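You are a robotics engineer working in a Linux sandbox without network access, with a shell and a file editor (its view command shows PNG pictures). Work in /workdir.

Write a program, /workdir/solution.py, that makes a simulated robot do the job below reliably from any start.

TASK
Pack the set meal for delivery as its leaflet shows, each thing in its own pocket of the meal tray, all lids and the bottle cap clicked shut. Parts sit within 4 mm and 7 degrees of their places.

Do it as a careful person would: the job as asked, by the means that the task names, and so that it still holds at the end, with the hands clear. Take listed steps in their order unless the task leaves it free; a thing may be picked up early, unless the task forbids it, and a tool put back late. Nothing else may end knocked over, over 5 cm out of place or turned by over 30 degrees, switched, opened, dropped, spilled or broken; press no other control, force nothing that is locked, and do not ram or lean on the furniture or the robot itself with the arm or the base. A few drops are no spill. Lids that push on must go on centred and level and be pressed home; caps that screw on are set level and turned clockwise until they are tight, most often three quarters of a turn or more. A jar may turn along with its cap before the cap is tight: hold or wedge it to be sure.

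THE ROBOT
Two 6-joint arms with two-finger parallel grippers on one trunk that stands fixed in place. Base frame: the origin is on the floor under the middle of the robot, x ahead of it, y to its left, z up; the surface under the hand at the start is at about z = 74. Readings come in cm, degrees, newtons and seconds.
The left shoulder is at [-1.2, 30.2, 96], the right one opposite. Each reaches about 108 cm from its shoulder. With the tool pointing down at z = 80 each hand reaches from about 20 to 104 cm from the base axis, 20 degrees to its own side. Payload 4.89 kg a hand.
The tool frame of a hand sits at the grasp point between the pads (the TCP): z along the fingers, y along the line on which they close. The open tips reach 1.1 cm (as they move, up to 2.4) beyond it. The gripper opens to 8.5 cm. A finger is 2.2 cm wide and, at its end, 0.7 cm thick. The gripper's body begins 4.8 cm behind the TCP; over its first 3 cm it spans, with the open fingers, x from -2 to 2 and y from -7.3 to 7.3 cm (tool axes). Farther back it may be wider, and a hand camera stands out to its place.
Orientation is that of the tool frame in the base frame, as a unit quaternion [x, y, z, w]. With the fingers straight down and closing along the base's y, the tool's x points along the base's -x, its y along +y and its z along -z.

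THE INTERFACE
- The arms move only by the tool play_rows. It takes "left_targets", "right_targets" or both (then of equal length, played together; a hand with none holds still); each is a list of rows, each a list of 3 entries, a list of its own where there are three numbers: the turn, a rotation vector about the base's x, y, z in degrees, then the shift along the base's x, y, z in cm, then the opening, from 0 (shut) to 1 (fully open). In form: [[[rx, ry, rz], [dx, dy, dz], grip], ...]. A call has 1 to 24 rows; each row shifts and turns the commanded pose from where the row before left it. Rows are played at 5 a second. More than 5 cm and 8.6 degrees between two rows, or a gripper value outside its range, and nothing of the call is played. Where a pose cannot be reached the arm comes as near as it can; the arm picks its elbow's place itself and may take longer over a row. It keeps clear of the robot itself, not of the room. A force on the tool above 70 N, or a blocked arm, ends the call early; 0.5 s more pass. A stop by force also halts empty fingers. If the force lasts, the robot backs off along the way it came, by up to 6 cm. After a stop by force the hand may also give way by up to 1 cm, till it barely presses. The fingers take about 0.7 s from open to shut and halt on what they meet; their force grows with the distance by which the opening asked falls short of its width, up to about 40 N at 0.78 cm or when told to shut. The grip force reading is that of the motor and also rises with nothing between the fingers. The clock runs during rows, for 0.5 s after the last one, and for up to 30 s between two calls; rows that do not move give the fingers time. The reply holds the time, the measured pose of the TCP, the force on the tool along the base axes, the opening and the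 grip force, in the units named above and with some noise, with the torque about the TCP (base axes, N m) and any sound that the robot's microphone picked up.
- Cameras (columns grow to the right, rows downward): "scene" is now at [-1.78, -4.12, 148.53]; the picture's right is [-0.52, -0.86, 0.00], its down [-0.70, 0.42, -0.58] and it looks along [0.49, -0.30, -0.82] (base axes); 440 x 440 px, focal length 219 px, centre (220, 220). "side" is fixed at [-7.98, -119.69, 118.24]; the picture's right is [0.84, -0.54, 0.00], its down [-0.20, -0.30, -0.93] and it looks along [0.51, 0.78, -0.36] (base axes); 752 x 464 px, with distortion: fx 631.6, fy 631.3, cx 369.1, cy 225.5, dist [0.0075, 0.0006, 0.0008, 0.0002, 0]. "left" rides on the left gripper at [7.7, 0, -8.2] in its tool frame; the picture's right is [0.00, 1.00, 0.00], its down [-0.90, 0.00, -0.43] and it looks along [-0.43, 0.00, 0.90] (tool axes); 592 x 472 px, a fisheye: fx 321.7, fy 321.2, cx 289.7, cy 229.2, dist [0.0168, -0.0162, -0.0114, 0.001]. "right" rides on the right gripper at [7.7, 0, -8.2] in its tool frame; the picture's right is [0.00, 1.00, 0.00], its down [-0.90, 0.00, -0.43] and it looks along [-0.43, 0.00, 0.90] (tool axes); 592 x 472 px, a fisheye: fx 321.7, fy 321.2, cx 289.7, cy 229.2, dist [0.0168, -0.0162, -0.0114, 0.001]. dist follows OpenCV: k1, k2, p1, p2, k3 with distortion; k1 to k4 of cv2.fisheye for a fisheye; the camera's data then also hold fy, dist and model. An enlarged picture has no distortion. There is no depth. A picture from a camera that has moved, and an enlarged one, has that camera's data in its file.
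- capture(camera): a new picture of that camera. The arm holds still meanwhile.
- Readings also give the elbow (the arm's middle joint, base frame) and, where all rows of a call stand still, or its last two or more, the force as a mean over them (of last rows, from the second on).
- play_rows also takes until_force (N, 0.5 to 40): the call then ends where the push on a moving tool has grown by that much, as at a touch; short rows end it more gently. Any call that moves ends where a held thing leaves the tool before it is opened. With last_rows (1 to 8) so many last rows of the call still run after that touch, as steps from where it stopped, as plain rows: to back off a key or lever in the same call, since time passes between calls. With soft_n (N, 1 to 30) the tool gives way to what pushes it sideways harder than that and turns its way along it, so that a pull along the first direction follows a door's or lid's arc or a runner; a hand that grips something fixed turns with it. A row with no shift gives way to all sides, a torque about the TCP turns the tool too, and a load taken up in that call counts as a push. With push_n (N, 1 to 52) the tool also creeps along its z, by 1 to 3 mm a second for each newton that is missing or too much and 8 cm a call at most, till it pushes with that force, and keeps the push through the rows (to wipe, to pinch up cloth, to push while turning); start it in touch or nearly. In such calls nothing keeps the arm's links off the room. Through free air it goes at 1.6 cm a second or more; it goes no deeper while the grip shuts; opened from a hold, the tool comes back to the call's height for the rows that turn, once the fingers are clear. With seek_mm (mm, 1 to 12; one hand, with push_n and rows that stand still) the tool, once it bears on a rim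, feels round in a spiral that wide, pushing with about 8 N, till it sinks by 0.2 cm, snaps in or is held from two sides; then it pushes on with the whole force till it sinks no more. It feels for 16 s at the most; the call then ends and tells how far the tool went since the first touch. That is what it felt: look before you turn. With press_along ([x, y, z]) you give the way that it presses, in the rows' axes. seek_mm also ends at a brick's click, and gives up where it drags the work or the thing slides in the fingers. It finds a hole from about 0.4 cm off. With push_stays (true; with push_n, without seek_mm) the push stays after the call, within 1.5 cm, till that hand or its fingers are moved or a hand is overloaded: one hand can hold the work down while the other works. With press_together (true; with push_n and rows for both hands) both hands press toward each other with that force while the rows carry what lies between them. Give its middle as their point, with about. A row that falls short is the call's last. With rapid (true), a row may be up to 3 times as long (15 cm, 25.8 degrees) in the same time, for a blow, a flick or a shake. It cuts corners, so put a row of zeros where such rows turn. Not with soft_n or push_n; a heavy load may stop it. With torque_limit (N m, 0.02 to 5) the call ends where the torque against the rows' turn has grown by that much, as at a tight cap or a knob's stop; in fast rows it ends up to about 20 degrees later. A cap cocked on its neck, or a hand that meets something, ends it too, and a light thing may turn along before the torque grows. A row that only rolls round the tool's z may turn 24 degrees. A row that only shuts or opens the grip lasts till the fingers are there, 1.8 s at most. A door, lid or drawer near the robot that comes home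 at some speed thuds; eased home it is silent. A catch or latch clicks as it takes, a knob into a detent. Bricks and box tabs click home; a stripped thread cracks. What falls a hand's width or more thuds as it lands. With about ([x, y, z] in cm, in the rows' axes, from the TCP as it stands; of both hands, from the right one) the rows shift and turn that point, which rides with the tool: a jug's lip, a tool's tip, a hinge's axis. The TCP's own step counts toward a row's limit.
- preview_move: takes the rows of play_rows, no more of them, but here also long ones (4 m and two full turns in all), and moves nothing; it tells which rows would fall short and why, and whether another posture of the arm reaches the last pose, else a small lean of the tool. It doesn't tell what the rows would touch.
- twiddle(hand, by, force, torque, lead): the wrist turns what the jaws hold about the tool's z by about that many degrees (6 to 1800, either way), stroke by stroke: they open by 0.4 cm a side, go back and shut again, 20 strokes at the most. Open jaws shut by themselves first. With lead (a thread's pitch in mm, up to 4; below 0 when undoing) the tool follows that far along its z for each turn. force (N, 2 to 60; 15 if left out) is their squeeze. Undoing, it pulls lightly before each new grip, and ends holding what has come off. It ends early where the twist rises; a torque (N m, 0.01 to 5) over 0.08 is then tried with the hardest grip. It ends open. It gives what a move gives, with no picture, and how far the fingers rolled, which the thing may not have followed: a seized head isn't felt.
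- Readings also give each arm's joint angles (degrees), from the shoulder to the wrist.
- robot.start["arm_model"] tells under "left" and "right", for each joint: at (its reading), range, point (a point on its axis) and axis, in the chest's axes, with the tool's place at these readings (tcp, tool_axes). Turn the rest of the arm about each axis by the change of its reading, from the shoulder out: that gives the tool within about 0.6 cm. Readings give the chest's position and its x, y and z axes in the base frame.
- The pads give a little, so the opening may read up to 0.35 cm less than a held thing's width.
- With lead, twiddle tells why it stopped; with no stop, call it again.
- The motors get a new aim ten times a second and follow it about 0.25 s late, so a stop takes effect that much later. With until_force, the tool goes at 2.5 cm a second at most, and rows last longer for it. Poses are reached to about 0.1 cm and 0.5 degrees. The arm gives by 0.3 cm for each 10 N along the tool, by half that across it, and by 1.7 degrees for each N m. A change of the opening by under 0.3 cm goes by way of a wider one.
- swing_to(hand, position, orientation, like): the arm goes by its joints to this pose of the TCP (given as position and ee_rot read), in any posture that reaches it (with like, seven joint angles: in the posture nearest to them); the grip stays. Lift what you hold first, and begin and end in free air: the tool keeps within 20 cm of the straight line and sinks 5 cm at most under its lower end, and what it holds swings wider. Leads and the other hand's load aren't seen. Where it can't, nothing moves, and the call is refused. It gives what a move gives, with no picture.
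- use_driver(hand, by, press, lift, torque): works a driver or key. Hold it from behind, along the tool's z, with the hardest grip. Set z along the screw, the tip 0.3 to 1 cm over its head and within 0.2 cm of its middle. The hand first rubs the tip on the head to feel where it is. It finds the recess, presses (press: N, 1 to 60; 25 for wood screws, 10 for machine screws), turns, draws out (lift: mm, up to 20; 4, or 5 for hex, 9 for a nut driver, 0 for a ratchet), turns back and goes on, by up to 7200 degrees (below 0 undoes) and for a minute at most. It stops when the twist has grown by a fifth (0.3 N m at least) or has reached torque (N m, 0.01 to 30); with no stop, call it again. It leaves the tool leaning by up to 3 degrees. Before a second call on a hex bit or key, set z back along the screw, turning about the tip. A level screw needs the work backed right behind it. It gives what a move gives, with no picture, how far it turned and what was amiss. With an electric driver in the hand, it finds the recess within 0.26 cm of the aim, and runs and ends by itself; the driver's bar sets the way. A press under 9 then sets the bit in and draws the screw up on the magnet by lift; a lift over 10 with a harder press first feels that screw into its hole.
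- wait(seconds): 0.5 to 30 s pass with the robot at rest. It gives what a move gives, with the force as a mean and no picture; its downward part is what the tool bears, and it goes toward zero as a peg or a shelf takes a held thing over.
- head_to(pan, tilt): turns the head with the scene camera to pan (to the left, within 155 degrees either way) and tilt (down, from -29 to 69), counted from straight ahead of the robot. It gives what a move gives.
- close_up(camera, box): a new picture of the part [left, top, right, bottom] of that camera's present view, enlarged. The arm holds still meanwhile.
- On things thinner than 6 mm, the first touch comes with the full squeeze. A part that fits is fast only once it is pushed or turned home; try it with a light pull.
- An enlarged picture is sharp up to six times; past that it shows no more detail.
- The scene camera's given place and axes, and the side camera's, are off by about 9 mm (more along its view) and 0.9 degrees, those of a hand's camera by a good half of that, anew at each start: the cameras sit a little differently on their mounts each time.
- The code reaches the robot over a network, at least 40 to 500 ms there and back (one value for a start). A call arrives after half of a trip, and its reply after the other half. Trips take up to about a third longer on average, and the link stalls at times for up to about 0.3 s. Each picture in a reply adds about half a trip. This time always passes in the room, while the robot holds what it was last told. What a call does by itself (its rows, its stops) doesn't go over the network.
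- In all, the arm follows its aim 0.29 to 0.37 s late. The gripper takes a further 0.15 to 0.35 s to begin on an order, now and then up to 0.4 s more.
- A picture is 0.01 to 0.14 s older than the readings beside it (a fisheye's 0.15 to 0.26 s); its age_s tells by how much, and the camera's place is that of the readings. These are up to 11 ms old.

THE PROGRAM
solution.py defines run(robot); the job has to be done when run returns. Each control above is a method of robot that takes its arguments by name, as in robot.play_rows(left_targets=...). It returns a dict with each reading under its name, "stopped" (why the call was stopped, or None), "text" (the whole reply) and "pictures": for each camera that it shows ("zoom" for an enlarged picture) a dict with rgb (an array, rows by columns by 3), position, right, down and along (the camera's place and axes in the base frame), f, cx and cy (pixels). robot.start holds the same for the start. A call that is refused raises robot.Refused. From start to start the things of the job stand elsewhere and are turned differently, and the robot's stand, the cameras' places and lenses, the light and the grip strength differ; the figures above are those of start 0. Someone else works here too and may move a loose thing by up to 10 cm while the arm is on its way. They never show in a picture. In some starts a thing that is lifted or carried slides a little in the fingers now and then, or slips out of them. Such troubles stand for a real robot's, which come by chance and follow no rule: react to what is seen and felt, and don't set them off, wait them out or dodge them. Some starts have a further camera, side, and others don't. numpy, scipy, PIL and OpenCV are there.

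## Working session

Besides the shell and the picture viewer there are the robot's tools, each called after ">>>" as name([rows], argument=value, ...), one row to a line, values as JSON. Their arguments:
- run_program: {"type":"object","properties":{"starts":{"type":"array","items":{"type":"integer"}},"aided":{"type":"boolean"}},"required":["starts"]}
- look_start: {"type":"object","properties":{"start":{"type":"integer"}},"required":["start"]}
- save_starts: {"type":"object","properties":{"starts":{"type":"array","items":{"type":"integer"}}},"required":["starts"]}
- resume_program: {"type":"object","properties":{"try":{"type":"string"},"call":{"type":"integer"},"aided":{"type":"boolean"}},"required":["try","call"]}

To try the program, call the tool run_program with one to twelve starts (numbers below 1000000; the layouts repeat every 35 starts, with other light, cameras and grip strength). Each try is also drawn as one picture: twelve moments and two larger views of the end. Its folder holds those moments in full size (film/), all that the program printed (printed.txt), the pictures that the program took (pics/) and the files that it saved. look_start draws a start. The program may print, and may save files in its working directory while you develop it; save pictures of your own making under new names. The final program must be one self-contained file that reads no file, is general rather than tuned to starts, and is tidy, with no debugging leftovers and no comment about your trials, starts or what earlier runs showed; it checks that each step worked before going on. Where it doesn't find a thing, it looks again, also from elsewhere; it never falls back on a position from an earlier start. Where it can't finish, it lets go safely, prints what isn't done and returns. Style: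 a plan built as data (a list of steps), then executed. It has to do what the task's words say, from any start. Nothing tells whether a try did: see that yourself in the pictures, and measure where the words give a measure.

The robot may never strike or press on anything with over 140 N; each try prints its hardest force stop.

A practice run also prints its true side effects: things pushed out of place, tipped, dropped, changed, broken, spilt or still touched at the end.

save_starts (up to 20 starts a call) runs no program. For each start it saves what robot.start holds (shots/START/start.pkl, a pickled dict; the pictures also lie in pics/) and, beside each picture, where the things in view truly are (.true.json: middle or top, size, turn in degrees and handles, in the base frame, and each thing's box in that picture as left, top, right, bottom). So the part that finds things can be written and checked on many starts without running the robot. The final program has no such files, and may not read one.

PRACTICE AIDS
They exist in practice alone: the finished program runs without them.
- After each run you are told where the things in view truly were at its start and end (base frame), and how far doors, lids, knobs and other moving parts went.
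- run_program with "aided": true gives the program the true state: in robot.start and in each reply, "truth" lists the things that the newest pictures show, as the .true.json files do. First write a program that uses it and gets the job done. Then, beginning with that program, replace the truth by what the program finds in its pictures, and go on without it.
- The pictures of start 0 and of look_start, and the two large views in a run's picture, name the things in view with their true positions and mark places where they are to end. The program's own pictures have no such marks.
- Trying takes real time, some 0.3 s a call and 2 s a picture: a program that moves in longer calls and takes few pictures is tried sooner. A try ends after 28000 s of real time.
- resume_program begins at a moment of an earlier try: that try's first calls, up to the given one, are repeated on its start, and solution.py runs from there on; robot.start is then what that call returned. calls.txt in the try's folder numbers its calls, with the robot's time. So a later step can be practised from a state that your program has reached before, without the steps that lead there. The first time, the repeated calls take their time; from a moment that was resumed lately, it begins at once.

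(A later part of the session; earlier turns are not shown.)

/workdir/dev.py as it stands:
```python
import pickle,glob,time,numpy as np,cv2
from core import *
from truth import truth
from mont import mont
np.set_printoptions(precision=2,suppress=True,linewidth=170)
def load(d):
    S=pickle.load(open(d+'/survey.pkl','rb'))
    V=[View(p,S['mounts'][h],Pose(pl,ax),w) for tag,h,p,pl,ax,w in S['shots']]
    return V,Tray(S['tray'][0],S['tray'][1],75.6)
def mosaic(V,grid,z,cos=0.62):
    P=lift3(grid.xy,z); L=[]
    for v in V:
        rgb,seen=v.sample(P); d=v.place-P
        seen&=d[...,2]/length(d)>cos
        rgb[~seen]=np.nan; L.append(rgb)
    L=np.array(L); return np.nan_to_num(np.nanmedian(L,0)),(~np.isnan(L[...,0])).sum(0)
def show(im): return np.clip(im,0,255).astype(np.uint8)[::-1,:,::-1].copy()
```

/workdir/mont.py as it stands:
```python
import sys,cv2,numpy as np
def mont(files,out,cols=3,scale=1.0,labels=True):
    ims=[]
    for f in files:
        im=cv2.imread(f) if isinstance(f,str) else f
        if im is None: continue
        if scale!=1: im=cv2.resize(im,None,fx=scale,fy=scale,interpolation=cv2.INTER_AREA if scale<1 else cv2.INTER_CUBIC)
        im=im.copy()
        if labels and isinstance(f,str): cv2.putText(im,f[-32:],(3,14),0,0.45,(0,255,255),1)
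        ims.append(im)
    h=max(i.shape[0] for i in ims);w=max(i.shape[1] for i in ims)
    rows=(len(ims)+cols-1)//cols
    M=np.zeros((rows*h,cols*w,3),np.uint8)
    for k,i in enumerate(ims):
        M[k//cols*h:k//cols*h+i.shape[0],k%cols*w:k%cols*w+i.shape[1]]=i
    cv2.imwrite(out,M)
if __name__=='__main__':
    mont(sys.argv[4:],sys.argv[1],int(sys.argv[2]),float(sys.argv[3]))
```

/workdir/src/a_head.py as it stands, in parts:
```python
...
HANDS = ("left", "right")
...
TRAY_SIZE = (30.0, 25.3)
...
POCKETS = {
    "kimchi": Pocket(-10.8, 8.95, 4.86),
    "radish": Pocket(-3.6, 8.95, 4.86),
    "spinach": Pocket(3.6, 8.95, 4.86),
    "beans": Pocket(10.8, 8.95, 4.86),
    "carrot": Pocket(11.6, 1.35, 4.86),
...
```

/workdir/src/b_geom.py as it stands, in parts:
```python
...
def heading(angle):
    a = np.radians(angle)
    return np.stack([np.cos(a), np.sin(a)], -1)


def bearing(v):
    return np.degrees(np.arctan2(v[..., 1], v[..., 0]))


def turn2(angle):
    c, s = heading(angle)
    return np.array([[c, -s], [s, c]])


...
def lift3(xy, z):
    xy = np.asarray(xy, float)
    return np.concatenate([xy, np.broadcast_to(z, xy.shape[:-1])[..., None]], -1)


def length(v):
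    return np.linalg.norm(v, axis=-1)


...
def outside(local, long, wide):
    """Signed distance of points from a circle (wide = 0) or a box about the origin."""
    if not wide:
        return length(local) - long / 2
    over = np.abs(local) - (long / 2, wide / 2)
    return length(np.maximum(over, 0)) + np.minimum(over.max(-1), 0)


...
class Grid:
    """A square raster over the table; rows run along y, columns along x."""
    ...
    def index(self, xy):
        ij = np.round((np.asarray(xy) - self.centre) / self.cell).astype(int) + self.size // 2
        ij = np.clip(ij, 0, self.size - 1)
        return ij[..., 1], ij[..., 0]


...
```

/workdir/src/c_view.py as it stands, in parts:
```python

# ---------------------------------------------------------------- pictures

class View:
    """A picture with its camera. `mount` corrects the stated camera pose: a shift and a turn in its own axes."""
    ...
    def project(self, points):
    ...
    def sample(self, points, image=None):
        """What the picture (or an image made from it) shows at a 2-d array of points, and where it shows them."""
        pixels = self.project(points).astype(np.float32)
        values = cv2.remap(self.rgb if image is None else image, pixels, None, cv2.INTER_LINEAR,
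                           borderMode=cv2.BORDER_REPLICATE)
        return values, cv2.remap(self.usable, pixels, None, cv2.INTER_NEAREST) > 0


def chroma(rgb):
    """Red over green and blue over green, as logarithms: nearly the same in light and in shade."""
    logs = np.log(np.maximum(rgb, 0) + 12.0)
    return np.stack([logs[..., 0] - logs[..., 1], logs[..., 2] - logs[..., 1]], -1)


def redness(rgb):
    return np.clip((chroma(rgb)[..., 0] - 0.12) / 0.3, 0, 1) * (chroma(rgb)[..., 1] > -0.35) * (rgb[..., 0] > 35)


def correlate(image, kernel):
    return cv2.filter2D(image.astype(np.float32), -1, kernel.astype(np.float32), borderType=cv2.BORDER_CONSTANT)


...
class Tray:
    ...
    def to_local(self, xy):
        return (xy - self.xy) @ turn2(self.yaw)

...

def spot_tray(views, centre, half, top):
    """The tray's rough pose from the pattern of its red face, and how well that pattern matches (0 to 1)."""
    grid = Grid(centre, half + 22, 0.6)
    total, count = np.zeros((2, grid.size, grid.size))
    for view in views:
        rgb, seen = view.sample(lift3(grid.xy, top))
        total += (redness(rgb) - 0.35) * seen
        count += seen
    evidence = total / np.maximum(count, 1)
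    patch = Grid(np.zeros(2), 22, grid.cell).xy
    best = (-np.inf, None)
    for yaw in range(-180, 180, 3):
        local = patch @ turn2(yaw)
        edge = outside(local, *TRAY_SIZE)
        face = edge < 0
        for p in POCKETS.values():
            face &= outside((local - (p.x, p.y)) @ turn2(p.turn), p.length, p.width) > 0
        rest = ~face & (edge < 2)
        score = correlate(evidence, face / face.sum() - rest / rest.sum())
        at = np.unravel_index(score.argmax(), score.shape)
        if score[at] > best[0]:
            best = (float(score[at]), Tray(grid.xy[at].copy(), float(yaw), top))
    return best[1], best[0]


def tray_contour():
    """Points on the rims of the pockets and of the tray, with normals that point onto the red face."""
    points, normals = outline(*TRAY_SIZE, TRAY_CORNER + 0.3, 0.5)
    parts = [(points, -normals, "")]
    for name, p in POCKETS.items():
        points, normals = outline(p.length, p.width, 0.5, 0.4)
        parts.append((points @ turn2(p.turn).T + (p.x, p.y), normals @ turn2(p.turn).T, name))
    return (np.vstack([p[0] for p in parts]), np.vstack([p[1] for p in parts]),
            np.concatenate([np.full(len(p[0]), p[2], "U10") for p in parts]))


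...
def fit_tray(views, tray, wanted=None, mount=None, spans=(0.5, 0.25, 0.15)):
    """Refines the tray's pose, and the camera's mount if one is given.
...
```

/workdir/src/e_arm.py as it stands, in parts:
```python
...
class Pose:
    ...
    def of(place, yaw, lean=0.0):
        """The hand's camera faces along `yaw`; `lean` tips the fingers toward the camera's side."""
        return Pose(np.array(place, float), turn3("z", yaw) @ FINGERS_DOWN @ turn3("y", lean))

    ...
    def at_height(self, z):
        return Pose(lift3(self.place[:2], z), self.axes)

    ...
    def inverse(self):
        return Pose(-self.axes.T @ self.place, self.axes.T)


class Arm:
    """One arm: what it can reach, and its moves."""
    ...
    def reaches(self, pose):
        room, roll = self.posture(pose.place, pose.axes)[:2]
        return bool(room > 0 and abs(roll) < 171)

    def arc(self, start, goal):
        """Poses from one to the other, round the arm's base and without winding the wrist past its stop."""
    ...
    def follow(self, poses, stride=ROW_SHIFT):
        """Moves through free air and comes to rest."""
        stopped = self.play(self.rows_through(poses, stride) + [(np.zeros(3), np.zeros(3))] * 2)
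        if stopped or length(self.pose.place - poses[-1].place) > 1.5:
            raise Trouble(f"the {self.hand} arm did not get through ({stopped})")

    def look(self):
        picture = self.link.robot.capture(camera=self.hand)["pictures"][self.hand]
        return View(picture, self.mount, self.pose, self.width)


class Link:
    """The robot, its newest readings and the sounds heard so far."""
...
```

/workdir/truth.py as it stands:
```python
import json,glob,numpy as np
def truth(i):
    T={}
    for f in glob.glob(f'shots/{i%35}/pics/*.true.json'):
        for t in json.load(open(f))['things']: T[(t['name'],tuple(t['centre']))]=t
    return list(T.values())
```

View /tmp/m.png

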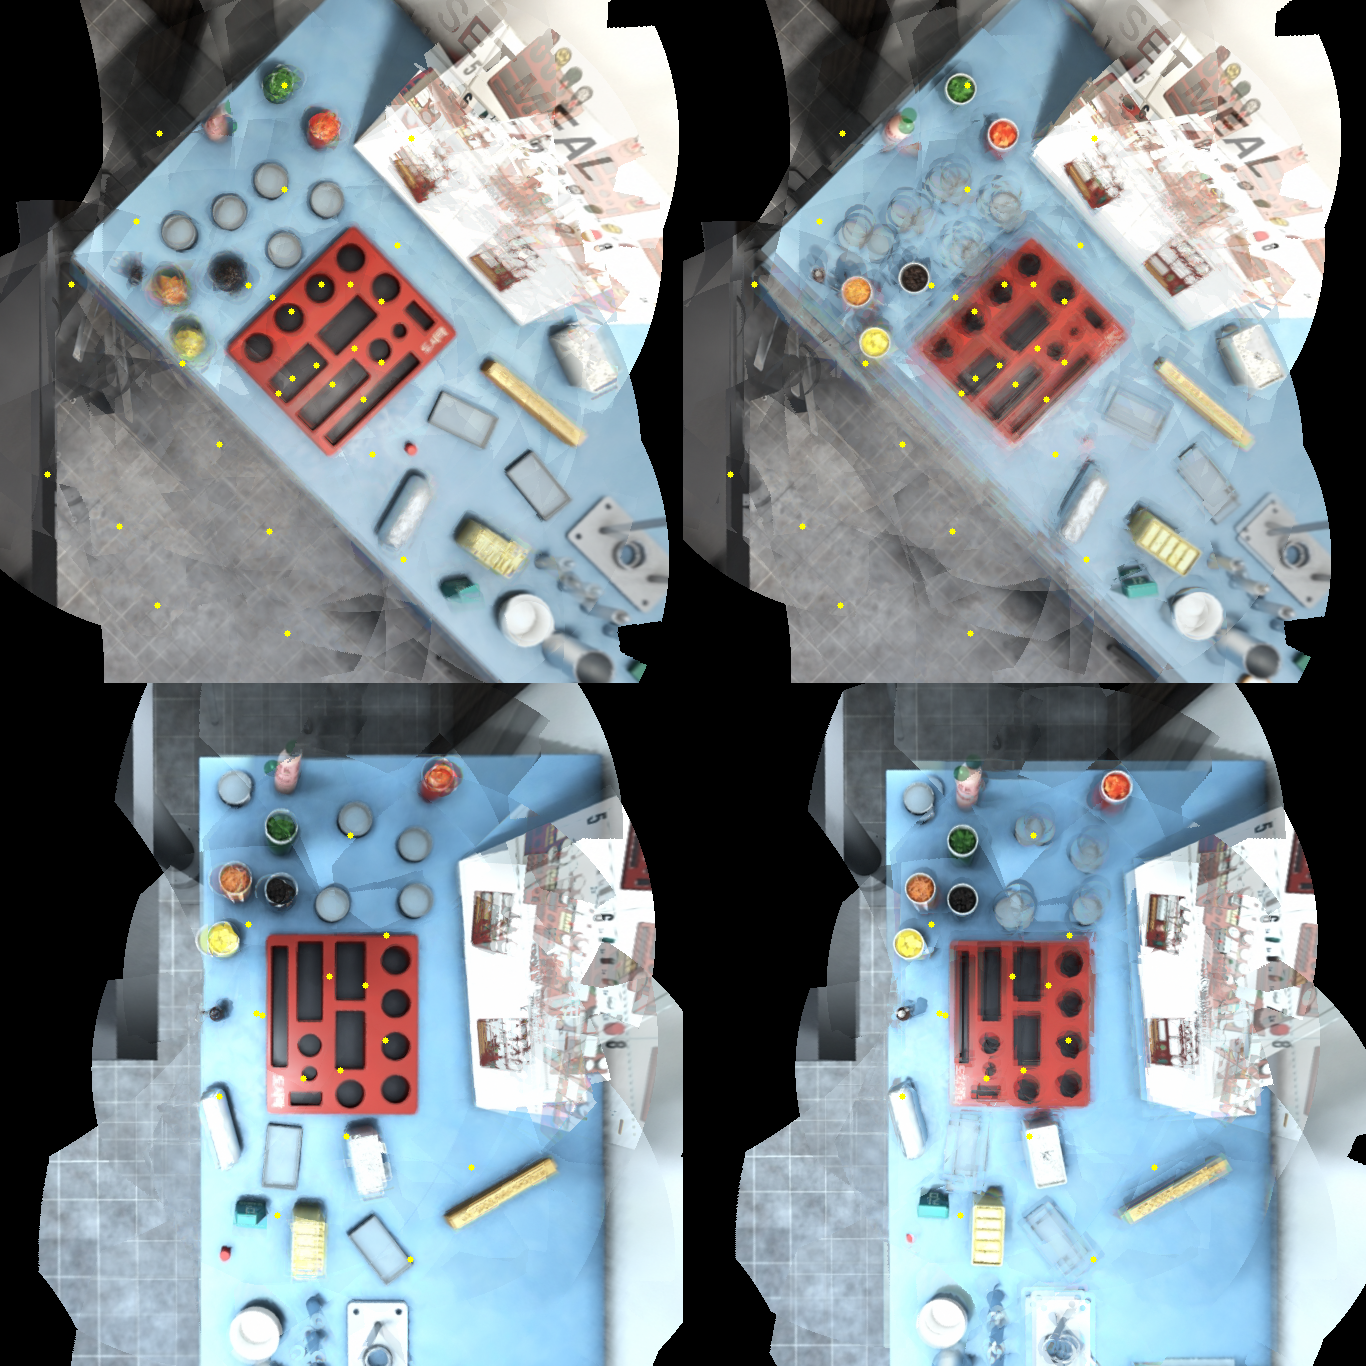

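View /tmp/m2.png

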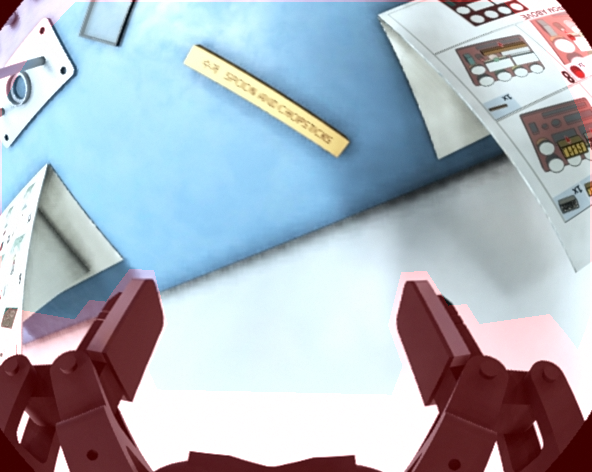

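```bash
cd /workdir; python3 - <<'E'
from dev import *
for s in (10,3,16):
    V,tray=load(f'runs/008_start{s}')
    grid=Grid(tray.xy,70,1.0); ring = np.abs(outside(tray.to_local(grid.xy), *TRAY_SIZE) - 5) < 3
    for v in V[:3]:
        rgb,seen=v.sample(lift3(grid.xy,74)); c=chroma(rgb[ring&seen]); 
        g=v.rgb[440:465,270:330].reshape(-1,3)
        print(s,np.median(rgb[ring&seen],0),np.median(c,0),np.percentile(c[:,0],[10,90]),'floor',np.median(chroma(v.rgb[2:12,250:350]).reshape(-1,2),0),'grip',np.median(g,0))
E
python3 - <<'E'
import re
s=open('/workdir/src/c_view.py').read()
a=s.index('def spot_tray'); b=s.index('def tray_contour')
s=s[:a]+'''def tray_pattern(cell):
    """Kernels that weigh the tray's red face against its pockets and surroundings, for each turn."""
    patch = Grid(np.zeros(2), 22, cell).xy
    kernels = {}
    for yaw in range(-180, 180, 4):
        local = patch @ turn2(yaw)
        edge = outside(local, *TRAY_SIZE)
        face = edge < 0
        for p in POCKETS.values():
            face &= outside((local - (p.x, p.y)) @ turn2(p.turn), p.length, p.width) > 0
        rest = ~face & (edge < 2)
        kernels[yaw] = face / face.sum() - rest / rest.sum()
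    return kernels


TRAY_CELL = 0.7
TRAY_PATTERN = tray_pattern(TRAY_CELL)


def spot_tray(view, centre, half, top):
    """The tray's rough pose from the pattern of its red face, and how well that pattern matches (0 to 1)."""
    grid = Grid(centre, half + 22, TRAY_CELL)
    rgb, seen = view.sample(lift3(grid.xy, top))
    evidence = (redness(rgb) - 0.35) * seen
    best = (None, -np.inf)
    for yaw, kernel in TRAY_PATTERN.items():
        score = correlate(evidence, kernel)
        at = np.unravel_index(score.argmax(), score.shape)
        if score[at] > best[1]:
            best = (Tray(grid.xy[at].copy(), float(yaw), top), float(score[at]))
    return best


'''+s[b:]
open('/workdir/src/c_view.py','w').write(s)
E
cat > src/x_survey.py <<'E'

import pickle
def table_hull(views, tray, table):
    grid = Grid(tray.xy, 70, 1.0)
    samples = [v.sample(lift3(grid.xy, table)) for v in views]
    ring = np.abs(outside(tray.to_local(grid.xy), *TRAY_SIZE) - 5) < 3
    tint = np.median(np.vstack([chroma(rgb[ring & seen]) for rgb, seen in samples]), 0)
    votes = sum((chroma(rgb) @ tint > 0.55 * tint @ tint) & (rgb[..., 2] > 60) & seen for rgb, seen in samples)
    count = sum(seen.astype(int) for _, seen in samples)
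    bare = ndimage.binary_opening((votes > 0) & (votes >= 0.5 * count), np.ones((3, 3)))
    labels, _ = ndimage.label(bare)
    bare = np.isin(labels, np.unique(labels[ring & bare]))
    hull = np.zeros(bare.shape, np.uint8)
    cv2.fillConvexPoly(hull, cv2.convexHull(np.argwhere(bare)[:, ::-1].astype(np.int32)), 1)
    return grid, ndimage.distance_transform_edt(hull) - ndimage.distance_transform_edt(1 - hull)

def coverage(view, pose, points):
    move = view.tool @ pose.inverse()
    points = points @ move.axes.T + move.place
    way = view.place - points
    steep = (way @ move.axes[:, 2]) / length(way)
    return view.sample(points[None])[1][0] * np.clip((steep - 0.6) / 0.25, 0, 1)

def run(robot):
    link = Link(robot)
    arms = {h: Arm(link, h) for h in HANDS}
    P = robot.start['pictures']
    first = [View(P[h], None, arms[h].pose) for h in HANDS] + [View(P['scene'])]
    best = max((spot_tray(v, np.array([60., 0]), 60, 75.6) for v in first), key=lambda b: b[1])
    tray = best[0]
    H = 104
    def park(a):
        side = 1 if a.hand == 'left' else -1
        goal = Pose.of(lift3(a.base[:2] + 34 * heading(20 * side), H), 0)
        up = a.pose.at_height(max(a.pose.place[2], H))
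        a.follow([up] + a.arc(up, goal))
    use = [a for a in arms.values() if length(tray.xy - a.base[:2]) < 88]
    for a in arms.values(): park(a)
    out = []; views = []; own = {}
    for a in sorted(use, key=lambda a: length(tray.xy - a.base[:2])):
        b = bearing(tray.xy - a.base[:2]); mine = []
        for rel, z, lean, back in ((0, H, 0, 6), (-70, 88, 0, 2), (-120, 100, 0, 2), (120, 100, 12, 2), (70, 88, -10, 2)):
            xy = tray.xy - back * heading(b + rel)
            while not a.reaches(Pose.of(lift3(xy, z), b + rel, lean)): xy = xy - heading(b)
            a.follow(a.arc(a.pose, Pose.of(lift3(xy, z), b + rel, lean)))
            mine.append(a.look()); out.append(('cal', a.hand, mine[-1].picture, a.pose.place, a.pose.axes, a.width))
            if len(mine) == 1:
                tray, s = spot_tray(mine[0], tray.xy, 8, 75.6)
        tray, a.mount, share, n = fit_tray(mine, tray, mount=a.mount, spans=(1.2, 0.8, 0.5, 0.25, 0.15, 0.15))
        print(a.hand, tray.xy.round(2), round(tray.yaw,2), a.mount.round(2), round(share,2))
        views += mine; own[a] = mine[0]
        a.follow(a.arc(a.pose, mine[0].tool))
        park(a)
    grid, depth = table_hull(views, tray, 74)
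    zone = (depth > -3) & (length(grid.xy - tray.xy) < 54) & (outside(tray.to_local(grid.xy), *TRAY_SIZE) > 0)
    cells = lift3(grid.xy[::3, ::3][zone[::3, ::3]], 76)
    had = sum(coverage(v, v.tool, cells) for v in views)
    options = []
    for a in use:
        for xy in grid.xy[::9, ::9].reshape(-1, 2):
            az = bearing(xy - a.base[:2])
            if depth[grid.index(xy)] < -8 or depth[grid.index(xy + 12 * heading(az))] < 0 or length(xy - tray.xy) > 55: continue
            if any(length(xy - o.base[:2]) < length(xy - a.base[:2]) - 15 for o in use): continue
            for rel, lean in ((0, 0), (80, 0), (-80, 0), (155, 25), (-155, 25)):
                pose = Pose.of(lift3(xy, H), az + rel, lean)
                if a.reaches(pose): options.append((a, pose, coverage(own[a], pose, cells)))
    chosen = []
    while len(chosen) < 16:
        gains = [o[2] @ (0.5 ** had) for o in options]
        k = int(np.argmax(gains))
        if gains[k] < 10: break
        a, pose, cover = options[k]; had = had + cover; chosen.append((a, pose))
        options = [o for o in options if length(o[1].place - pose.place) > 12]
    for a in use:
        mine = [p for o, p in chosen if o is a]
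        while mine:
            k = min(range(len(mine)), key=lambda k: len(a.arc(a.pose, mine[k])))
            a.follow(a.arc(a.pose, mine.pop(k)))
            views.append(a.look()); out.append(('survey', a.hand, views[-1].picture, a.pose.place, a.pose.axes, a.width))
        park(a)
    r = robot.close_up(camera='scene', box=[140, 110, 300, 230])
    if 'side' in P and SIDE:
        sv = View(P['side'])
        pts = [t['centre'] for t in robot.start['truth'] if t['name'][:3] in ('soy', 'yog', 'foi', 'ric', 'sea', 'kim')] + [arms['right'].pose.place + [0, 0, 4]]
        for c in pts:
            u, v = sv.project(np.array(c, float)); w = 63
            u = np.clip(u, w, 752 - w); v = np.clip(v, w, 464 - w)
            robot.close_up(camera='side', box=[int(u - w), int(v - w), int(u + w), int(v + w)])
    pickle.dump(dict(shots=out, tray=(tray.xy, tray.yaw), mounts={h: a.mount for h, a in arms.items()}), open('survey.pkl', 'wb'))
    print(len(out), 'views')
SIDE = True
E
cat src/a_head.py src/b_geom.py src/c_view.py src/e_arm.py > core.py; cat core.py src/x_survey.py > solution.py
```

```text
10 [198.72 233.64 250.25] [-0.14  0.05] [-0.19 -0.05] floor [-0.1   0.04] grip [209. 237. 248.]
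10 [180.98 218.62 234.09] [-0.14  0.06] [-0.21 -0.04] floor [-0.05  0.  ] grip [144. 180. 203.]
10 [199.66 231.6  246.01] [-0.12  0.05] [-0.22 -0.05] floor [-0.16  0.06] grip [42. 41. 39.]
3 [158.08 218.43 253.9 ] [-0.28  0.13] [-0.33 -0.12] floor [-0.25  0.07] grip [254. 254. 254.]
3 [163.85 225.01 254.2 ] [-0.28  0.1 ] [-0.33 -0.09] floor [-0.07  0.  ] grip [103. 147. 175.]
3 [175.88 237.13 254.38] [-0.26  0.05] [-0.32 -0.12] floor [ 0.74 -0.03] grip [146. 164. 180.]
16 [136.85 173.11 186.15] [-0.21  0.08] [-0.26 -0.07] floor [-0.02 -0.03] grip [19. 20. 18.]
16 [146.15 181.15 195.69] [-0.18  0.07] [-0.26 -0.06] floor [-0.01 -0.02] grip [62. 66. 63.]
16 [148.74 182.25 195.95] [-0.18  0.07] [-0.25 -0.08] floor [-0.24  0.11] grip [25. 25. 23.]
```

>>> run_program(starts=[0,17], aided=true)

```text
start 0: the program ran to its end; ended at 86 s after 51 calls; force stops 0; side effects: none; picture: runs/009_start0/film.png
truly, at the start (base frame, cm): meal tray middle [50.9, -38.3, 74.8], turned -87.0 degrees; kimchi cup middle [72.1, -0.6, 75.9], turned 76.0 degrees; pickled radish cup middle [29.8, -22.5, 75.9], turned -156.0 degrees; spinach cup middle [57.5, -17.2, 75.9], turned 36.0 degrees; braised bean cup middle [39.6, -16.7, 75.9], turned 98.0 degrees; carrot salad cup middle [30.7, -40.5, 75.9], turned -179.0 degrees; rice tub middle [51.3, -62.1, 75.9], turned -84.0 degrees; rolled omelette tub middle [42.0, -75.1, 75.9], turned -93.0 degrees; foil rice roll middle [31.0, -59.5, 75.9], turned -114.0 degrees; yoghurt drink middle [40.8, -9.0, 77.7], turned -103.0 degrees; soy sauce bottle middle [51.3, -8.4, 76.5], turned 49.0 degrees; seaweed packet middle [34.1, -76.8, 76.2], turned 107.0 degrees; cutlery box middle [59.2, -72.0, 75.1], turned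 96.0 degrees; round lid middle [48.8, -16.6, 74.5], turned -93.0 degrees; round lid middle [69.9, -9.4, 74.5], turned 56.0 degrees; round lid middle [59.1, -4.3, 74.5], turned -94.0 degrees
truly, at the end (base frame, cm): meal tray middle [50.9, -38.3, 74.8], turned -87.0 degrees; kimchi cup middle [72.1, -0.6, 75.9], turned 76.0 degrees; pickled radish cup middle [29.8, -22.5, 75.9], turned -156.0 degrees; spinach cup middle [57.5, -17.2, 75.9], turned 36.0 degrees; braised bean cup middle [39.6, -16.7, 75.9], turned 98.0 degrees; carrot salad cup middle [30.7, -40.5, 75.9], turned -179.0 degrees; rice tub middle [51.3, -62.1, 75.9], turned -84.0 degrees; rolled omelette tub middle [42.0, -75.1, 75.9], turned -93.0 degrees; foil rice roll middle [31.0, -59.5, 75.9], turned -114.0 degrees; yoghurt drink middle [40.8, -9.0, 77.7], turned -103.0 degrees; soy sauce bottle middle [51.3, -8.4, 76.5], turned 49.0 degrees; seaweed packet middle [34.1, -76.8, 76.2], turned 107.0 degrees; cutlery box middle [59.2, -72.0, 75.1], turned 96.0 degrees; round lid middle [48.8, -16.6, 74.5], turned -93.0 degrees; round lid middle [69.9, -9.4, 74.5], turned 56.0 degrees; round lid middle [59.1, -4.3, 74.5], turned -94.0 degrees
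right [ 51.06 -38.42] -86.53 [-0.13  0.39 -0.3  -0.42  0.06 -0.93] 0.88
18 views

start 17: the program ran to its end; ended at 141 s after 66 calls; force stops 0; side effects: none; picture: runs/009_start17/film.png
truly, at the start (base frame, cm): meal tray middle [67.0, 12.7, 74.8], turned -45.0 degrees; kimchi cup middle [36.2, 22.7, 75.9], turned -46.0 degrees; pickled radish cup middle [46.0, 26.0, 75.9], turned -45.0 degrees; spinach cup middle [48.6, 33.1, 75.9], turned -42.0 degrees; braised bean cup middle [54.2, 28.1, 75.9], turned -142.0 degrees; carrot salad cup middle [49.2, 5.2, 75.9], turned -29.0 degrees; rice tub middle [87.5, -1.6, 75.9], turned -39.0 degrees; rolled omelette tub middle [89.2, -16.8, 75.9], turned -30.0 degrees; foil rice roll middle [74.7, -15.0, 75.9], turned -58.0 degrees; yoghurt drink middle [36.6, 33.9, 77.7], turned 130.0 degrees; soy sauce bottle middle [38.9, 28.5, 76.5], turned 116.0 degrees; seaweed packet middle [82.9, -27.1, 76.2], turned 124.0 degrees; cutlery box middle [101.7, 1.4, 75.1], turned -44.0 degrees; round lid middle [63.7, 38.4, 74.5], turned -119.0 degrees; round lid middle [52.9, 55.7, 74.5], turned -14.0 degrees; round lid middle [66.0, 51.5, 74.5], turned -58.0 degrees
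truly, at the end (base frame, cm): meal tray middle [67.0, 12.7, 74.8], turned -45.0 degrees; kimchi cup middle [36.2, 22.7, 75.9], turned -46.0 degrees; pickled radish cup middle [46.0, 26.0, 75.9], turned -45.0 degrees; spinach cup middle [48.6, 33.1, 75.9], turned -42.0 degrees; braised bean cup middle [54.2, 28.1, 75.9], turned -142.0 degrees; carrot salad cup middle [49.2, 5.2, 75.9], turned -29.0 degrees; rice tub middle [87.5, -1.6, 75.9], turned -39.0 degrees; rolled omelette tub middle [89.2, -16.8, 75.9], turned -30.0 degrees; foil rice roll middle [74.7, -15.0, 75.9], turned -58.0 degrees; yoghurt drink middle [36.6, 33.9, 77.7], turned 130.0 degrees; soy sauce bottle middle [38.9, 28.5, 76.5], turned 116.0 degrees; seaweed packet middle [82.9, -27.1, 76.2], turned 124.0 degrees; cutlery box middle [101.7, 1.4, 75.1], turned -44.0 degrees; round lid middle [63.7, 38.4, 74.5], turned -119.0 degrees; round lid middle [52.9, 55.7, 74.5], turned -14.0 degrees; round lid middle [66.0, 51.5, 74.5], turned -58.0 degrees
left [67.03 12.76] -45.0 [ 0.41 -0.35 -0.44  0.18  0.42  0.25] 0.85
right [67.01 12.6 ] -44.89 [-0.5   0.56 -0.88 -0.33  0.82 -0.14] 0.85
21 views
```

```bash
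cd /workdir; python3 - <<'E'
from dev import *
import json
fs=sorted(glob.glob('runs/009_start17/pics/*zoom.png'))[1:]
T={t['name'][:3]:t for t in truth(17)}
ims=[]
for f,n in zip(fs,['kim','ric','foi','yog','soy','sea',None]):
    im=cv2.imread(f); j=json.load(open(f[:-3]+'json'))
    if n: print(n,im.shape,'px/cm %.1f'%(j['f']/np.dot(np.array(T[n]['centre'])-j['position'],j['along'])),'elev %.0f'%np.degrees(np.arcsin((j['position'][2]-T[n]['centre'][2])/length(np.array(T[n]['centre'])-j['position']))))
    h=im.shape[0]; ims.append(im[h//2-200:h//2+200,h//2-200:h//2+200] if n else cv2.resize(im,(400,400)))
ims.append(cv2.resize(cv2.imread(sorted(glob.glob('runs/009_start17/pics/*zoom.png'))[0]),(400,300),interpolation=cv2.INTER_AREA))
mont(ims,'/tmp/m.png',4)
V,tray=load('runs/008_start10'); mont([show(V[i].rgb)[::-1] for i in (0,3,10)],'/tmp/m2.png',3)
E
```

```text
kim (459, 752, 3) px/cm 21.3 elev 20
ric (459, 752, 3) px/cm 25.5 elev 26
foi (459, 752, 3) px/cm 30.3 elev 31
yog (459, 752, 3) px/cm 19.5 elev 18
soy (459, 752, 3) px/cm 20.2 elev 19
sea (459, 752, 3) px/cm 35.3 elev 35
```

View /tmp/m.png

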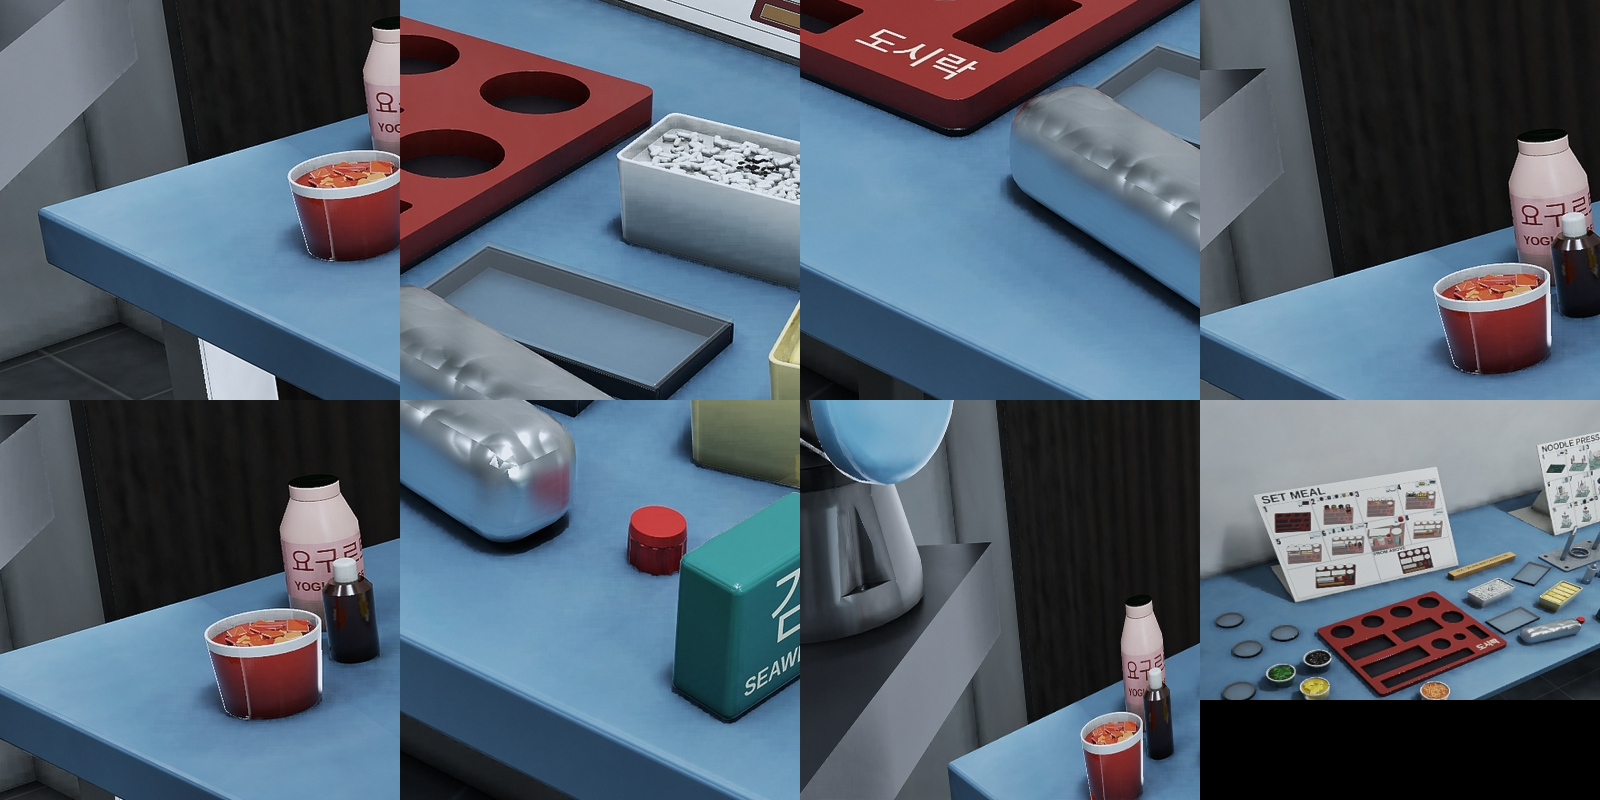

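View /tmp/m2.png

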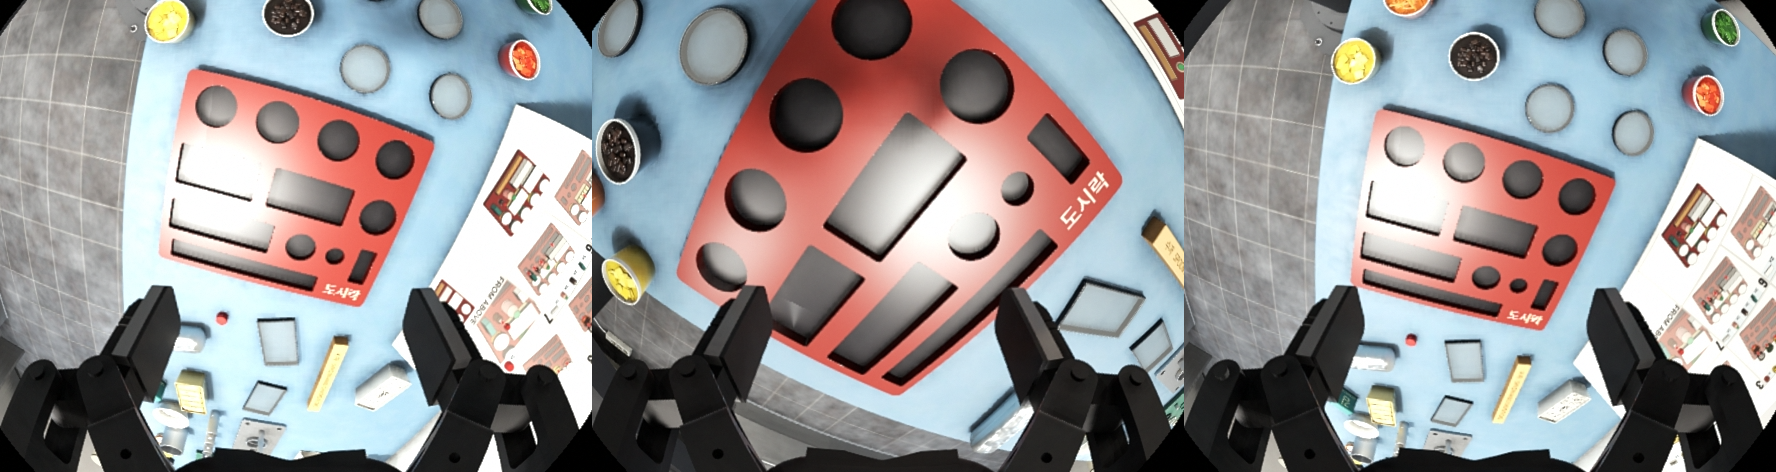

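```bash
cd /workdir; sed -i 's/^SIDE = True/SIDE = False/' src/x_survey.py; cat core.py src/x_survey.py > solution.py
```

```text
(no output)
```

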